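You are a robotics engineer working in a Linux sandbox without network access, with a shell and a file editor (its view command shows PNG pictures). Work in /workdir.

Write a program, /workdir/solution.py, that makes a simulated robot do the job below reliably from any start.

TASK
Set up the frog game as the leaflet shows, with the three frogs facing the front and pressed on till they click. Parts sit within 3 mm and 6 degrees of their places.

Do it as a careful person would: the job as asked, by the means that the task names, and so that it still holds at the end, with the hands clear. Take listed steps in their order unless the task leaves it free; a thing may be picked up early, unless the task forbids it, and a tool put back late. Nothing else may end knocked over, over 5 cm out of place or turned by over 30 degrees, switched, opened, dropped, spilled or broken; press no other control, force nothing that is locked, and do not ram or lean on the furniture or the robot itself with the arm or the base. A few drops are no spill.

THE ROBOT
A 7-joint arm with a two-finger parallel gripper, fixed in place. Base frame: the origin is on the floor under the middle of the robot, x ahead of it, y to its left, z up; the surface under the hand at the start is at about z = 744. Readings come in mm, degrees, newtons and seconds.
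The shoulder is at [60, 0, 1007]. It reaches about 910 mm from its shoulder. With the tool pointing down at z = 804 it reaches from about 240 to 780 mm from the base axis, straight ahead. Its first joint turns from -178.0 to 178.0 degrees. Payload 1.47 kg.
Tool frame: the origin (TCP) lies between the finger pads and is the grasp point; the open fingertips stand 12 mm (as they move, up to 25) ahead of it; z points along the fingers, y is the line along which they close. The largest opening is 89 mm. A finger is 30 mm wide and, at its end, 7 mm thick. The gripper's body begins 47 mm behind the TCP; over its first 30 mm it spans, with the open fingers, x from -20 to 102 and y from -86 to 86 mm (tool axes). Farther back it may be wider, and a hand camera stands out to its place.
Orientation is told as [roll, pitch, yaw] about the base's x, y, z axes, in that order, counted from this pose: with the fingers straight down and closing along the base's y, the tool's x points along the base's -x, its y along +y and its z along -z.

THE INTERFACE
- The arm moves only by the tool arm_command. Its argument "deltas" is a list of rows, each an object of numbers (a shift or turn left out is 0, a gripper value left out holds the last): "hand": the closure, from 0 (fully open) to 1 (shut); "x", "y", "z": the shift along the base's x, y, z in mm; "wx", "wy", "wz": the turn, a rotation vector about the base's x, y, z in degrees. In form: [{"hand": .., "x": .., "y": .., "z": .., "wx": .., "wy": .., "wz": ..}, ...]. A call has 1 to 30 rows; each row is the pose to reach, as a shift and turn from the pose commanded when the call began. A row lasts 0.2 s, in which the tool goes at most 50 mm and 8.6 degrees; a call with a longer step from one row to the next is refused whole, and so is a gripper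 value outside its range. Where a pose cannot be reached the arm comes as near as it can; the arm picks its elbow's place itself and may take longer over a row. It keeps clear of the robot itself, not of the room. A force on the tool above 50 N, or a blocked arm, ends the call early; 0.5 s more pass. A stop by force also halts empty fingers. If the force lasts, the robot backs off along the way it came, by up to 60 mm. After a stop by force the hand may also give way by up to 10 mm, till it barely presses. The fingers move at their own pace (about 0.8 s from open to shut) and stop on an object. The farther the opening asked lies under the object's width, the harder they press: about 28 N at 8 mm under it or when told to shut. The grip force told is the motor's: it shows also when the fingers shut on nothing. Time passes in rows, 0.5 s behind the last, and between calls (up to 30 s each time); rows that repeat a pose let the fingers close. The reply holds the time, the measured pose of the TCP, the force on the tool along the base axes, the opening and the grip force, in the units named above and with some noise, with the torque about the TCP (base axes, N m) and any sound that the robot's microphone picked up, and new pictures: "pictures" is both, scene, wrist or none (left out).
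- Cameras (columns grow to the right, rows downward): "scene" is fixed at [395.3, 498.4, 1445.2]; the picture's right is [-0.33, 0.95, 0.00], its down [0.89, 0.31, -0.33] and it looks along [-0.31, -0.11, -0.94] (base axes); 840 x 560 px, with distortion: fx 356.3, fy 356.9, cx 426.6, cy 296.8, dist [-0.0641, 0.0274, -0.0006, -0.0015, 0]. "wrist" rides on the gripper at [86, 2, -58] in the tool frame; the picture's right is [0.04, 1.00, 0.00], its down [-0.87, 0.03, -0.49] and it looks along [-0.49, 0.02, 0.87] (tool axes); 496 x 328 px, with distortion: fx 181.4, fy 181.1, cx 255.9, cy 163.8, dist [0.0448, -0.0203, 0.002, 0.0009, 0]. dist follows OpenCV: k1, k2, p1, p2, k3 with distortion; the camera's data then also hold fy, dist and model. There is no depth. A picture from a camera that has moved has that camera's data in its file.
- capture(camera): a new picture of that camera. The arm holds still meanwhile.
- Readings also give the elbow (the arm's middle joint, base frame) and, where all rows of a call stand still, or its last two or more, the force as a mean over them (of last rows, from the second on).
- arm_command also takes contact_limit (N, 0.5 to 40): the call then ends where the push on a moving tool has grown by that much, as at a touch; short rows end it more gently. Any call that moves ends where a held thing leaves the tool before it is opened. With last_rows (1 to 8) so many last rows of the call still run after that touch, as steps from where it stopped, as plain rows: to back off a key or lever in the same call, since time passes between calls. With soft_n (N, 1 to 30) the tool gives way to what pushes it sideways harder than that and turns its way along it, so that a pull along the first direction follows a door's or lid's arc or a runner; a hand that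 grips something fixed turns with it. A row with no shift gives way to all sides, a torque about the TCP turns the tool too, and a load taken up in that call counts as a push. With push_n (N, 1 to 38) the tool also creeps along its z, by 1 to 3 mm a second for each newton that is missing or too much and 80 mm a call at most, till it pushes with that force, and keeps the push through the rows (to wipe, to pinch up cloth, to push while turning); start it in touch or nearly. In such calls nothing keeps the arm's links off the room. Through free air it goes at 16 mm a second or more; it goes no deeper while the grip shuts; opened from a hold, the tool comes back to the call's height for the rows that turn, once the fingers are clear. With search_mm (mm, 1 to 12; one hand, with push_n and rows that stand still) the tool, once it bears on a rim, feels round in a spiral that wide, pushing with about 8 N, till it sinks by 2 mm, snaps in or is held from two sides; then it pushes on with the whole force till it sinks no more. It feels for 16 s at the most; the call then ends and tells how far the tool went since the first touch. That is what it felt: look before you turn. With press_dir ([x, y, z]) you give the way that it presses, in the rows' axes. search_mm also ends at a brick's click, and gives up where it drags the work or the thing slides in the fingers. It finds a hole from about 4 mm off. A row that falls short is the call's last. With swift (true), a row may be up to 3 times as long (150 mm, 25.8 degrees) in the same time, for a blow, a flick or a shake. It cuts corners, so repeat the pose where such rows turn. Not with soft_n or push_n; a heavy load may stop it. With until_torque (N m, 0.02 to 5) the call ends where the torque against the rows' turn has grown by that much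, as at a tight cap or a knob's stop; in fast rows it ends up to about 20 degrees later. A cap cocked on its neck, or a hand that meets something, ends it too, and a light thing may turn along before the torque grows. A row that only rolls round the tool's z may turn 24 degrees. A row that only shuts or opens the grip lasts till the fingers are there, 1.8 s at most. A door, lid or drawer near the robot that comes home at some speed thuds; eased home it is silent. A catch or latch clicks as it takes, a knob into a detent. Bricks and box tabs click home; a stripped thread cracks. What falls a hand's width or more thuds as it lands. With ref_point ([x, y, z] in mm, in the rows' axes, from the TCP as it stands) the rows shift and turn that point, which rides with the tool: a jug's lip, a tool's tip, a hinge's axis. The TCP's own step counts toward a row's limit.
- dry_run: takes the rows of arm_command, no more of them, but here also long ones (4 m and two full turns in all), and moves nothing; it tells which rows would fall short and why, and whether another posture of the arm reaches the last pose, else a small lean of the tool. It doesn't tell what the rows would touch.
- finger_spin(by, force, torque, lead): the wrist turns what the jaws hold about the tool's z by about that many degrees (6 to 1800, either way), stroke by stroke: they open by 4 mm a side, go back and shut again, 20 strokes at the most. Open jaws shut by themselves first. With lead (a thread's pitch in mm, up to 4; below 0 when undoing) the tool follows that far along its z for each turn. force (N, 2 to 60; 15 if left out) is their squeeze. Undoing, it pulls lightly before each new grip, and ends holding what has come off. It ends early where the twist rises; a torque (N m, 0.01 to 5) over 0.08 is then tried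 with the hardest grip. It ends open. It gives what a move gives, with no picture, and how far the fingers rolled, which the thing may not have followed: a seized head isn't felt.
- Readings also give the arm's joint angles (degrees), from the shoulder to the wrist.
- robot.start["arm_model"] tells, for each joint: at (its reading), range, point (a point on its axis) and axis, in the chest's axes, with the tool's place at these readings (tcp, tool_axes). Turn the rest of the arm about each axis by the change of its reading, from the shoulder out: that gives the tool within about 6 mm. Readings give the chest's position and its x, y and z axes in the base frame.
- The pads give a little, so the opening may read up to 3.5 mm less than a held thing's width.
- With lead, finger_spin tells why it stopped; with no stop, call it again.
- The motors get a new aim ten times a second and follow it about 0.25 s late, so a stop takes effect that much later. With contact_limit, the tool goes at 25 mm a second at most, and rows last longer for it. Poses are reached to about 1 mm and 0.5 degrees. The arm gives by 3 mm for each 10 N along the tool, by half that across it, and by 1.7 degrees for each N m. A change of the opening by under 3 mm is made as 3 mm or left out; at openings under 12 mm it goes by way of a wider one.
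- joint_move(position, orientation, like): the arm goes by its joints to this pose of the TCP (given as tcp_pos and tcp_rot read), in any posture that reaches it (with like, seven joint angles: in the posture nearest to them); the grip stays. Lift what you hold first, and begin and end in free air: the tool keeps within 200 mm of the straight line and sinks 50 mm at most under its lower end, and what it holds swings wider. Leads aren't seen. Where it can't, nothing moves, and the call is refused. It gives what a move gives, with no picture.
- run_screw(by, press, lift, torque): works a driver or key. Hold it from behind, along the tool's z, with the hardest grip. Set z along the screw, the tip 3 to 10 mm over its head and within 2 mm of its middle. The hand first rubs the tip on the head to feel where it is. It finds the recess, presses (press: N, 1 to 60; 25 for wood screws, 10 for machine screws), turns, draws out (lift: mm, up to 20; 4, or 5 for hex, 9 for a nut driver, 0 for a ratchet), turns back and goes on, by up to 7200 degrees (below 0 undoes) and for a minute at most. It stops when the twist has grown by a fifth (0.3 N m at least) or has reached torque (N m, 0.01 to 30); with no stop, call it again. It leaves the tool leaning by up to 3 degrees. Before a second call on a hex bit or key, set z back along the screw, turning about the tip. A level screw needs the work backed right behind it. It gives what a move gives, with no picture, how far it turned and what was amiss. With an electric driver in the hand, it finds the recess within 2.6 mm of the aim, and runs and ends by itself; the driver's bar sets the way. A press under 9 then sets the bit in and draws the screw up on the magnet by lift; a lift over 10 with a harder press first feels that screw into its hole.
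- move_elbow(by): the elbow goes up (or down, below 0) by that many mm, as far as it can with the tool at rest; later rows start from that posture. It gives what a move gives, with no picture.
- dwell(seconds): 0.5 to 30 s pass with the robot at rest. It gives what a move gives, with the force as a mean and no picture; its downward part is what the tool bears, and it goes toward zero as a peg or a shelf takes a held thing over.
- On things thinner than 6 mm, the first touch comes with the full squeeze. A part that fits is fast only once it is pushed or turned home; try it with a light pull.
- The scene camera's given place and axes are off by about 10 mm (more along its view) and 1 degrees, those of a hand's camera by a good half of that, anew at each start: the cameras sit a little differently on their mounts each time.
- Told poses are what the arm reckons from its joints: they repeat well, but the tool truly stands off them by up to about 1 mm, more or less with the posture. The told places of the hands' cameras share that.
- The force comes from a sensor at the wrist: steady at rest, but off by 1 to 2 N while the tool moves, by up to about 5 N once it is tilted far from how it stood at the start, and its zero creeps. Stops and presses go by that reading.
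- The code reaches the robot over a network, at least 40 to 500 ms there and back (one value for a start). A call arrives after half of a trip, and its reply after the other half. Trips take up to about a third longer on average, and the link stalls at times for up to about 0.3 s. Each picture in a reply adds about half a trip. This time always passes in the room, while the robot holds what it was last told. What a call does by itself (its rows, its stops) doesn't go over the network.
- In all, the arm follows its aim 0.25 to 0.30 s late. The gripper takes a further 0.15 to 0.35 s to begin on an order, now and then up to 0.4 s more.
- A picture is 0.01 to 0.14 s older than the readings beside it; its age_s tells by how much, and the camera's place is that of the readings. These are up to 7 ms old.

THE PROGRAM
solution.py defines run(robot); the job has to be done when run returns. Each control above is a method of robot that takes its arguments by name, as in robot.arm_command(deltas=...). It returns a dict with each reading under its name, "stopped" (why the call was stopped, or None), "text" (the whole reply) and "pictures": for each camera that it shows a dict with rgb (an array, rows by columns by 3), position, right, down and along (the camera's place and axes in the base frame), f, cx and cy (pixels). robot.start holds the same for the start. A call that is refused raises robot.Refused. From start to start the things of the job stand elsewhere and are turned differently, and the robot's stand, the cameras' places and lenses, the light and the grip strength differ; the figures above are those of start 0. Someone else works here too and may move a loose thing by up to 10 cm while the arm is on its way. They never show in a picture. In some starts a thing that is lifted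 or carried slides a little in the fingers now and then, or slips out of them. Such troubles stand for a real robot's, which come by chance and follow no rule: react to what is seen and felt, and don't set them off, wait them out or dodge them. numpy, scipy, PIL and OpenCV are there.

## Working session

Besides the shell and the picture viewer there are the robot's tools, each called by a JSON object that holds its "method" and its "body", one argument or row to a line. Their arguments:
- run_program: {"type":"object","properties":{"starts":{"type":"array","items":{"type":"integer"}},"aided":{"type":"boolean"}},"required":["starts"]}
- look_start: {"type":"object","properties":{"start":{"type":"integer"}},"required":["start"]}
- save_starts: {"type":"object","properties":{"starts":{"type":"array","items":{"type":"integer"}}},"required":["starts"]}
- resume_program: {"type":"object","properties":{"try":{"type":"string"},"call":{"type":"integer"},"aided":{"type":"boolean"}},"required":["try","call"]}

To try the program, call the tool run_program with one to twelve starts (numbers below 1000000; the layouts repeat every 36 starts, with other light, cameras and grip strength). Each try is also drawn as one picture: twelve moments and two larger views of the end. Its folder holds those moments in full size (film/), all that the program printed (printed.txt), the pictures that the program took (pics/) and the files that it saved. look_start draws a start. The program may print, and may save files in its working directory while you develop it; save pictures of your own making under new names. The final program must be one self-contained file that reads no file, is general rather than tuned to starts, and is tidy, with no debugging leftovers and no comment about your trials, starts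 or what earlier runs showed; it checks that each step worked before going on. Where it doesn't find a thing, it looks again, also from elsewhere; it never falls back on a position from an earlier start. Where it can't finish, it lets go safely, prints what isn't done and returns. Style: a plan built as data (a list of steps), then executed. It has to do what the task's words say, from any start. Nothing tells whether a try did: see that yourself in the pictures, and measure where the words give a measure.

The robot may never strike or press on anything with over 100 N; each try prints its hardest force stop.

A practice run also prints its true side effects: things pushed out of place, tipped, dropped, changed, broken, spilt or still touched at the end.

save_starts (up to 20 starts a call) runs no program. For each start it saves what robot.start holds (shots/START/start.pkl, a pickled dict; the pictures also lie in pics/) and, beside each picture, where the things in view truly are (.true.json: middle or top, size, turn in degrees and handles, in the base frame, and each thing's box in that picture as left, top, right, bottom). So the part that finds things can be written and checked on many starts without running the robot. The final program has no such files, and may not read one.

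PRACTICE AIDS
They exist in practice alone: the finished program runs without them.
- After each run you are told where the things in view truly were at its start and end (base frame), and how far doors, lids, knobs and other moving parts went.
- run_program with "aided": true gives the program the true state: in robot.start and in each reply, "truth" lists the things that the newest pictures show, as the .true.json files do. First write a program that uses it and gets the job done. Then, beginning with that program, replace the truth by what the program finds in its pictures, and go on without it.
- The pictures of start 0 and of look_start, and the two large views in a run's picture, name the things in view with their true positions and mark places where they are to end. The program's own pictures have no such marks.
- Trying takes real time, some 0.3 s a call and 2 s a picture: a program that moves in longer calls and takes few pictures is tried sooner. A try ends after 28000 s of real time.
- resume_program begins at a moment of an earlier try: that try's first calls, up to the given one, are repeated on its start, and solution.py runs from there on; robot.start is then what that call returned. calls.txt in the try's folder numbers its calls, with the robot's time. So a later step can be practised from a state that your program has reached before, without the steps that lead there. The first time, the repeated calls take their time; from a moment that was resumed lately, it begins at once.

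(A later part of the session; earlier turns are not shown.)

View /workdir/v/b.png

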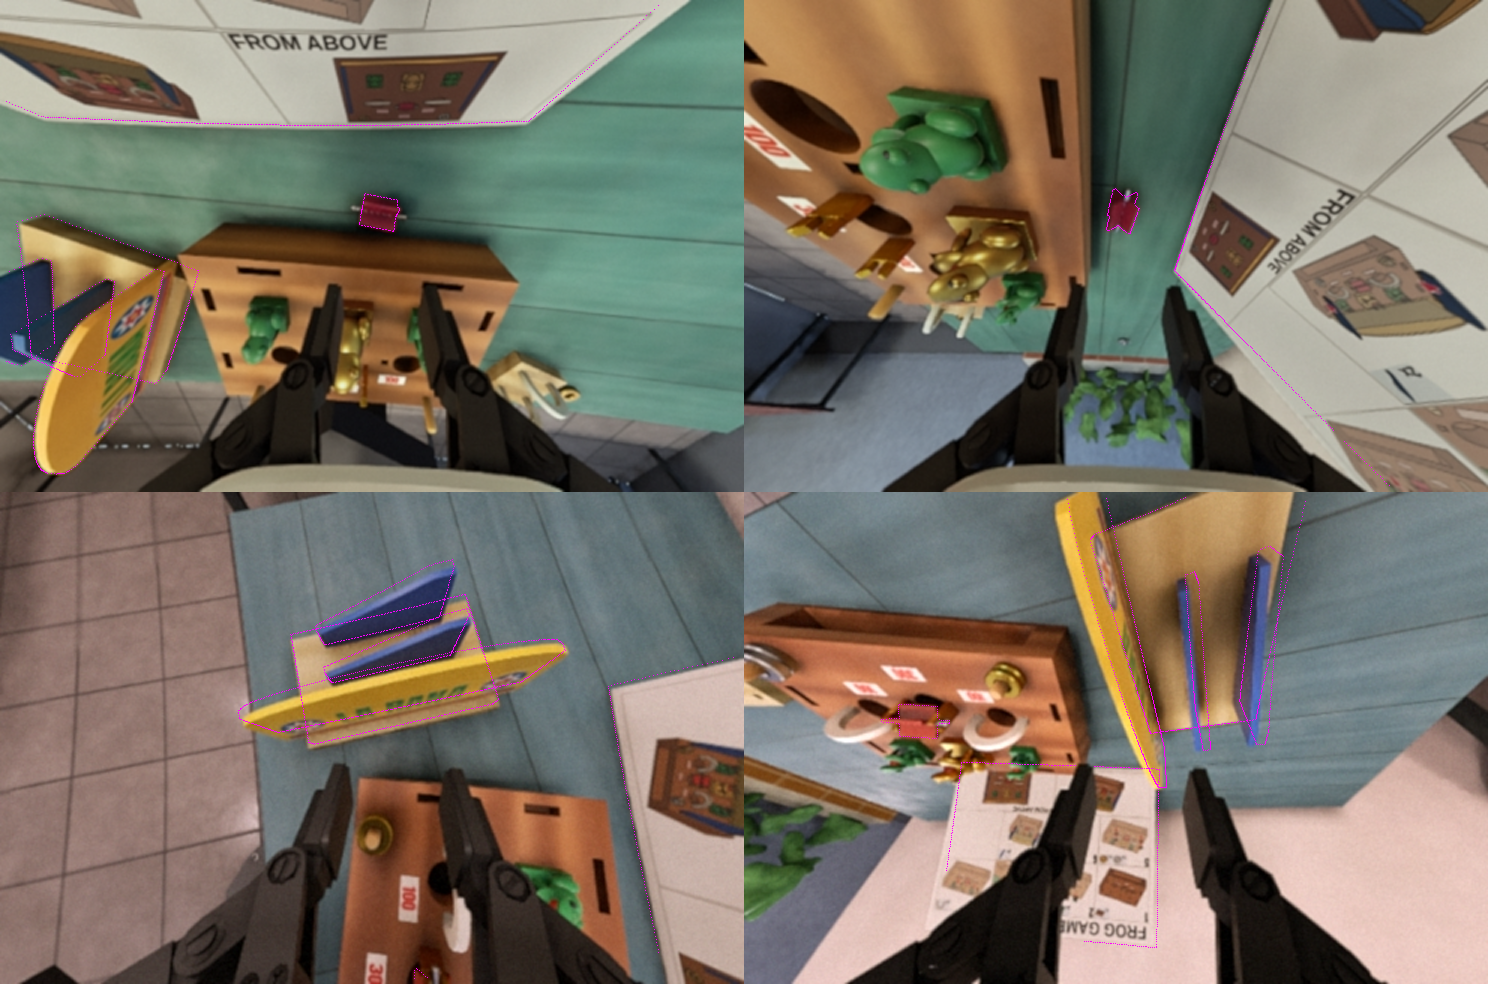

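```bash
cd /workdir && wc -l src/*.py && cat src/00_head.py src/10_geometry.py src/20_shapes.py
```

```text
   28 src/00_head.py
   90 src/10_geometry.py
  220 src/20_shapes.py
  117 src/30_arm.py
  295 src/40_vision.py
  187 src/50_scene.py
  193 src/60_planner.py
  310 src/70_game.py
   27 src/80_plan.py
   37 src/90_run.py
 1504 total
"""Sets up the frog game: frogs, paddle wheel, arches, rings, back board and side boards.

The hand camera is calibrated on the holes of the game's base. Every part is located by fitting its outline to
several pictures, regripped on the table where it lies awkwardly, fitted by feel and then checked by eye.
Lengths are in mm, angles in degrees, and poses are 4 x 4 matrices.
"""
import itertools
from collections import Counter
from contextlib import suppress
from dataclasses import dataclass, field, replace

import cv2
import numpy as np
from scipy.spatial.transform import Rotation


class Trouble(Exception):
    """A step did not work out as planned."""


class NoWay(Trouble):
    """The hand can't get to a pose."""


class Dropped(Trouble):
    """The held part has left the fingers."""


# ---------------------------------------------------------------- geometry

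X, Y, Z = np.eye(3)


def unit(v):
    return np.asarray(v, float) / np.linalg.norm(v)


def turn(axis, degrees):
    return Rotation.from_rotvec(np.asarray(axis, float) * np.radians(degrees)).as_matrix()


def rotvec(rot):
    return Rotation.from_matrix(rot).as_rotvec(degrees=True)


def pose(position=(0, 0, 0), rot=np.eye(3)):
    out = np.eye(4)
    out[:3, :3], out[:3, 3] = rot, position
    return out


def twist(v):
    """The pose for a shift and a rotation vector."""
    return pose(v[:3], turn(v[3:6], 1))


def inverse(p):
    return pose(-p[:3, :3].T @ p[:3, 3], p[:3, :3].T)


def apply(p, points):
    return np.asarray(points) @ p[:3, :3].T + p[:3, 3]


def shifted(p, shift):
    return pose(p[:3, 3] + shift, p[:3, :3])


def nudged(p, v):
    """The pose shifted and turned about its own origin, in its parent's axes."""
    return pose(p[:3, 3] + v[:3], turn(v[3:6], 1) @ p[:3, :3])


def apart(a, b):
    """Distance and angle between two poses."""
    return np.linalg.norm(a[:3, 3] - b[:3, 3]), np.linalg.norm(rotvec(a[:3, :3].T @ b[:3, :3]))


def heading(v):
    return np.degrees(np.arctan2(v[1], v[0]))


def wrap(degrees):
    return (degrees + 180) % 360 - 180


def box(low, high):
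    return np.array(list(itertools.product(*zip(low, high))), float)


def rect(x, y, width, depth, z=0):
    return np.array([[x + i * width / 2, y + j * depth / 2, z] for i, j in ((-1, -1), (1, -1), (1, 1), (-1, 1))])


def disc(x, y, radius, z=0, corners=24):
    a = np.linspace(0, 2 * np.pi, corners, endpoint=False)
    return np.c_[x + radius * np.cos(a), y + radius * np.sin(a), np.full(corners, z)]


def ellipsoid(centre, radii, pitch=0, corners=150):
    k = np.arange(corners) + 0.5
    height, a = 1 - 2 * k / corners, np.pi * (1 + 5 ** 0.5) * k
    ball = np.c_[np.sqrt(1 - height ** 2) * np.cos(a), np.sqrt(1 - height ** 2) * np.sin(a), height]
    return (ball * radii) @ turn(X, pitch).T + centre


def least_squares(residuals, count, spread, prior, steps=2):
    """Robust Gauss-Newton from zero. `prior` gives further residuals that are not down-weighted."""
    v = np.zeros(count)
    r0, p0 = residuals(v), prior(v)
    jac = np.array([residuals(e) - r0 for e in np.eye(count) * 1e-3]).T * 1e3
    jac_prior = np.array([prior(e) - p0 for e in np.eye(count) * 1e-3]).T * 1e3
    for _ in range(steps):
        weighted = jac.T / (1 + ((r0 + jac @ v) / spread) ** 2) ** 2
        v = -np.linalg.solve(weighted @ jac + jac_prior.T @ jac_prior, weighted @ r0 + jac_prior.T @ p0)
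    return v, r0 + jac @ v


# ---------------------------------------------------------------- shapes, at nominal size; the front is -y

@dataclass
class Face:
    """Two opposite sides of a part that the fingers can close on."""
    axis: np.ndarray
    width: float
    patches: list  # sets of points, midway between the sides; the pads should cover some of each
    cost: float = 0


@dataclass(eq=False)
class Shape:
    name: str
    colour: str
    centre: np.ndarray                         # of its mass
    pieces: list                               # convex point sets that make up the outline
    blocks: np.ndarray                         # (low, high) corners of the boxes that enclose it
    faces: list = field(default_factory=list)
    rests: tuple = ((0, 0, -1),)               # the directions that can point down when it lies still
    likenesses: tuple = (np.eye(3),)           # turns that leave it the same
    raised: float = 0                          # the height of its origin when it waits upright
    holder: str = ""                           # what it waits in
    berths: tuple = ()                         # the slots of that holder in which it can be set down
    slots: tuple = ()                          # where along y it takes other things
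    saddle: float = 0                          # the height at which the fingertips bear when it is pressed on
    spins: bool = False                        # whether it turns freely about x in its place

    def __post_init__(self):
        self.centre, self.blocks = np.array(self.centre, float), np.array(self.blocks, float)
        self.points = np.vstack(self.pieces)
        self.radius = np.linalg.norm(self.points - self.centre, axis=1).max()

    def scaled(self, k):
        return replace(self, centre=self.centre * k, pieces=[p * k for p in self.pieces], blocks=self.blocks * k,
                       faces=[replace(face, width=face.width * k, patches=[p * k for p in face.patches]) for face in self.faces],
                       raised=self.raised * k, slots=np.multiply(self.slots, k), saddle=self.saddle * k)

    def resting(self):
        """Its poses at rest on the plane z = 0, with the centre over the origin."""
        for down in map(unit, self.rests):
            upright = down[2] < -0.999
            rot = np.eye(3) if upright else turn(unit(np.cross(Z, down)), np.degrees(np.arccos(-down[2])))
            yield pose(np.r_[-(rot @ self.centre)[:2], self.raised if upright else -(self.points @ rot[2]).min()], rot)


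def patch(xs, ys, zs):
    """A grid of points; each argument is one value or a (first, last, count) range."""
    return np.array(list(itertools.product(*(np.linspace(*a) if np.ndim(a) else [a] for a in (xs, ys, zs)))), float)


def plate(outline):
    """A piece of 8 mm board that stands in the x-z plane."""
    return np.array([(x, y, z) for x, z in outline for y in (-4, 4)], float)


def frog(name, colour, k, width, depth):
    body = [ellipsoid((0, 2.6, 16), (17, 22.4, 14.4), -32.5), ellipsoid((0, -15.4, 23.9), (15.4, 15.4, 5.3), -7),
            ellipsoid((0, -7.8, 37.6), (15.9, 18.2, 5.7), -43.3)]
    for side in (-1, 1):
        body += [ellipsoid((15.9 * side, 10.8, 9.9), (8, 13.8, 8.9)),
                 ellipsoid((14 * side, -13.7, 11.4), (3, 4.6, 12.4), corners=60),
                 ellipsoid((9.9 * side, -4.2, 42), (4.9, 4.9, 4.9), corners=60)]
    x, y = width / 2, depth / 2
    flanks = Face(X, 48 * k, [patch(0, (-14, 16, 12), (1, 11, 5)), patch(0, (8 * k, 14 * k, 4), (12 + 7 * k, 12 + 13 * k, 4))])
    jut = np.degrees((30.4 * k - y) / (9 + 25 * k))
    lip_and_heel = Face(turn(X, jut) @ Y, depth + 1, [p @ turn(X, -jut) + 7.5 * Z for p in (
        patch((-9, 9, 10), 0, (-3, 4, 5)), patch((-3, 3, 4), 0, (1.5 + 25 * k, 7.5 + 25 * k, 4)))], 3)
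    crown_and_sole = Face(Z, 12 + 51 * k, [patch((-5, 5, 5), (-18 * k - 4, -18 * k + 10, 6), 6 + 25.5 * k)], 3)
    return Shape(name, colour, (0, 0, 3 + 18 * k), [box((-x, -y, 0), (x, y, 12))] + [p * k + 12 * Z for p in body],
                 [((-24 * k, -y, 0), (24 * k, y, 12 + 19 * k)), ((-17 * k, -31 * k, 12), (17 * k, 20 * k, 12 + 51 * k))],
                 [flanks, lip_and_heel, crown_and_sole],
                 ((0, 0, -1), (1, 0, 0.02), (-1, 0, 0.02), (0, 1, 0.16), (0, -1, -0.1), (0, 0.8, 0.61),
                  (0.97, -0.08, 0.22), (-0.97, -0.08, 0.22)), saddle=12 + 21 * k)


def arch():
    angles = np.radians(np.arange(0, 181, 15))
    bow = [plate([(r * np.cos(a), 14.4 + r * np.sin(a)) for r in (22, 34) for a in pair]) for pair in zip(angles, angles[1:])]
    legs = [box((x - 6, -4, 0), (x + 6, 4, 14.4)) for x in (-28, 28)]
    return Shape("arch", "pale", (0, 0, 26), legs + bow, [((-34, -4, -TAB), (34, 4, 48.4))],
                 [Face(Y, 8, [patch((-13, 13, 8), 0, (28, 48, 8))])], UPRIGHT_OR_FLAT, EITHER_WAY, HOLDER, "arch holder", (0, 1))


def ring(name, colour):
    rims = [disc(0, 0, radius, z, 16) for radius in (7.6, 15.2) for z in (7.5, 9.7)]
    return Shape(name, colour, (0, 0, 5), [np.vstack([rim[[i - 1, i]] for rim in rims]) for i in range(16)],
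                 [((-14.5, -14.5, 0), (14.5, 14.5, 10))], [Face(Y, 31, [patch((-5, 5, 5), 0, (1, 10, 10))])],
                 likenesses=tuple(turn(Z, a) for a in range(0, 360, 15)))


def holder(name, x, y, slots):
    corners = (-x, -y, 0), (x, y, HOLDER)
    return Shape(name, "pale", (0, 0, HOLDER / 2), [box(*corners)], [corners], likenesses=EITHER_WAY, slots=slots)


DECK = 70    # height of the base's top, which is its origin
HOLDER = 20  # height of the two holders
TAB = 14     # length of the tabs under the boards and arches
BACK_TOP = [(0, 115), (25, 114.5), (50, 113), (75, 110.3), (100, 106), (125, 99.6), (140, 93), (150, 85)]

UPRIGHT_OR_FLAT = ((0, 0, -1), (0, 1, 0), (0, -1, 0))
EITHER_WAY = (np.eye(3), turn(Z, 180))

SMALL_FROG = frog("green frog", "green", 0.72, 34, 38.2)
LARGE_FROG = frog("gold frog", "gold", 1, 46.4, 52.4)
WHEEL = Shape("paddle wheel", "red", (0, 0, 0), [box((-19, -18, -1.6), (19, 18, 1.6)) @ turn(X, a) for a in (45, -45)],
              [((-19, -14, -14), (19, 14, 14)), ((-31, -2.5, -2.5), (31, 2.5, 2.5))],
              [Face(Y, 27.7, [patch((-13, 13, 8), 0, (-13.5, 12, 14))]), Face(X, 62, [patch(0, (-6, 6, 4), (-6, 6, 4))], 2.5)],
              likenesses=EITHER_WAY, raised=13.9, spins=True)
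ARCH = arch()
GOLD_RING = ring("gold ring", "gold")
SILVER_RING = ring("silver ring", "pale")
BACK_BOARD = Shape("back board", "gold", (0, 0, 54), [plate([(-150, 18), (150, 18)] + BACK_TOP + [(-x, z) for x, z in BACK_TOP[1:]])],
                   [((-150, -4, 0), (150, 4, 102)), ((-115, -4, -TAB), (115, 4, 115))],
                   [Face(Y, 8, [patch((-13, 13, 8), 0, (70, 100, 10))])], UPRIGHT_OR_FLAT, EITHER_WAY, HOLDER, "board holder")
SIDE_BOARD = Shape("side board", "blue", (12, 0, 29), [plate([(-82, 0), (82, 0), (82, 75), (58, 75), (-82, 29.5)])],
                   [((-82, -4, 0), (20, 4, 62)), ((20, -4, 0), (82, 4, 75)), ((-65, -4, -TAB), (65, 4, 0))],
                   [Face(Y, 8, [patch((-6, 20, 8), 0, (26, 52, 10)) + (x, 0, x / 3)], abs(x) / 20) for x in (0, -22, -44, 30)],
                   UPRIGHT_OR_FLAT, raised=HOLDER, holder="board holder", berths=(1,))
ARCH_HOLDER = holder("arch holder", 45, 42, (-24, 24))
BOARD_HOLDER = holder("board holder", 125, 78, (-58, 0, 58))
LEAFLET = Shape("leaflet", "pale", (0, 0, 40), [box((-200, 0, 0), (200, 1, 306))], [((-205, -3, 0), (205, 140, 311))],
                rests=((0, 0.57, -0.82),))

PEGS = [(-82, 52), (0, 48), (82, 52)]
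POSTS = [(-112, -94), (112, -94)]
HOLES = ([rect(x, 102, 40.8, 8.8) for x in (-90, 90)] + [rect(x, y, 8.8, 30.8) for x in (-146, 146) for y in (-40, 60)]
         + [disc(x, y, 18.1) for x, y in ((-75, -25), (0, -40), (75, -25))]
         + [rect(x, -25, 8.8, 8.8) for x in (-103, -47, 47, 103)])
LABELS = [rect(x, y, 34.4, 16.4) for x, y in ((-60, -59.2), (0, -84.2), (60, -59.2))]
BASE = Shape("base", "wood", (0, 0, 0), [rect(0, 0, 320, 229.6)] + HOLES + LABELS,
             [((-160, -115, -DECK), (160, 115, 0))] + [((x - 6, y - 6, 0), (x + 6, y + 6, 36)) for x, y in POSTS]
             + [((x - 3, -49, 0), (x + 3, -31, 36)) for x in (-24, 24)]
             + [((x - 5, y - 5, 0), (x + 5, y + 5, 10)) for x, y in PEGS])
TRIMMINGS = replace(BASE, pieces=LABELS + [box(*block) for block in BASE.blocks[1:]])
BODY = replace(BASE, pieces=[box(*BASE.blocks[0])])

ROUGH_TABLE = 744                            # its height, until it is measured
CAMERA = np.array([88.0, 0, -58])            # about where the hand camera sits on the tool
GAZE = np.array([-0.42, 0, 0.907])           # a line of sight that passes over the fingers
OPEN = 89
HAND = [((-22, -53, -77), (22, 53, -46)), ((-40, -58, -150), (40, 58, -75)), ((-58, -22, -120), (-25, 22, -76)),
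        ((-47, -65, -200), (47, 65, -150)), ((-60, -60, -300), (60, 60, -200)),
        ((58, -28, -90), (119, 28, -39)), ((30, -13, -133), (83, 13, -70))]


def fingertip(gap):
    """How far the fingertips stand ahead of the TCP; they swing on 55 mm links."""
    return np.sqrt(55 ** 2 - (gap / 2 - 9) ** 2) - 30


def hand_blocks(gap, shut=None):
    """Boxes round the gripper in the tool frame, covering the fingers' way from `gap` down to `shut`."""
    shut = gap if shut is None else shut
    inner, half, tip, root = shut / 2, gap / 2, fingertip(np.clip(18, shut, gap)), fingertip(gap)
    side = np.array([((-12.5, inner, root - 4), (12.5, half + 7, tip)), ((-15.5, inner, root - 40), (15.5, half + 7, tip - 3)),
                     ((-12, inner + 3, root - 52), (12, half + 15, tip - 18)),
                     ((-14, inner + 3, root - 68), (14, half + 34, tip - 45)), ((-14, 15, -76), (14, max(half + 42, 62), tip - 58))])
    return np.vstack([side, side * (1, -1, 1), HAND])


def solids(where, blocks):
    """Oriented boxes as (centres, axes, half sizes); `where` may be one pose or a stack of them."""
    rot = where[..., None, :3, :3]
    centres = (rot @ blocks.mean(1)[..., None])[..., 0] + where[..., None, :3, 3]
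    halves = np.abs(blocks[:, 1] - blocks[:, 0]) / 2
    return centres, np.broadcast_to(rot, centres.shape + (3,)), np.broadcast_to(halves, centres.shape)


def joined(groups):
    return tuple(np.concatenate(column) for column in zip(*groups))


def clearance(moving, fixed, enough=30.0):
    """For each stack entry of `moving`, a lower bound on its distance from `fixed`, by separating axes."""
    out = np.full(len(moving[0]), enough)
    local = np.einsum("pmfi,fij->pmfj", moving[0][:, :, None] - fixed[0], fixed[1], optimize=True)
    rough = np.linalg.norm(np.maximum(np.abs(local) - fixed[2], 0), axis=-1) - np.linalg.norm(moving[2], axis=-1)[..., None]
    p, m, f = np.nonzero(rough < enough)
    if len(p):
        a, b = moving[1][p, m].swapaxes(1, 2), fixed[1][f].swapaxes(1, 2)
        axes = np.concatenate([a, b, np.cross(a[:, :, None], b[:, None]).reshape(-1, 9, 3)], 1)
        axes /= np.linalg.norm(axes, axis=-1, keepdims=True) + 1e-9
        gaps = (np.abs(axes @ (moving[0][p, m] - fixed[0][f])[..., None]) - np.abs(axes @ moving[1][p, m]) @ moving[2][p, m, :, None]
                - np.abs(axes @ fixed[1][f]) @ fixed[2][f, :, None])[..., 0]
        np.minimum.at(out, p, np.where(np.linalg.norm(axes, axis=-1) > 0.5, gaps, -np.inf).max(1))
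    return out


def hidden(eye, points, fixed):
    """Which points have a box on their line of sight, clearly in front of them."""
    centres, axes, halves = fixed
    lengths = np.linalg.norm(points - eye, axis=1)
    rays = (points - eye) / lengths[:, None]
    r, f = np.nonzero(np.maximum(rays @ (centres - eye).T, 0) ** 2 >= ((centres - eye) ** 2 - halves ** 2).sum(1))
    slope = 1 / (np.einsum("ni,nij->nj", rays[r], axes[f]) + 1e-9)
    middle, extent = np.einsum("fi,fij->fj", centres - eye, axes)[f] * slope, halves[f] * np.abs(slope)
    enter, leave = (middle - extent).max(1), (middle + extent).min(1)
    return np.bincount(r[(enter < leave) & (enter > 0) & (enter < lengths[r] - 3)], minlength=len(points)) > 0


@dataclass(eq=False)
class Thing:
    shape: Shape
    pose: np.ndarray

    @property
    def centre(self):
        return apply(self.pose, self.shape.centre)

    @property
    def solids(self):
        return solids(self.pose, self.shape.blocks)

    @property
    def slots(self):
        return [self.pose @ pose((0, y, self.shape.blocks[0, 1, 2])) for y in self.shape.slots]
```

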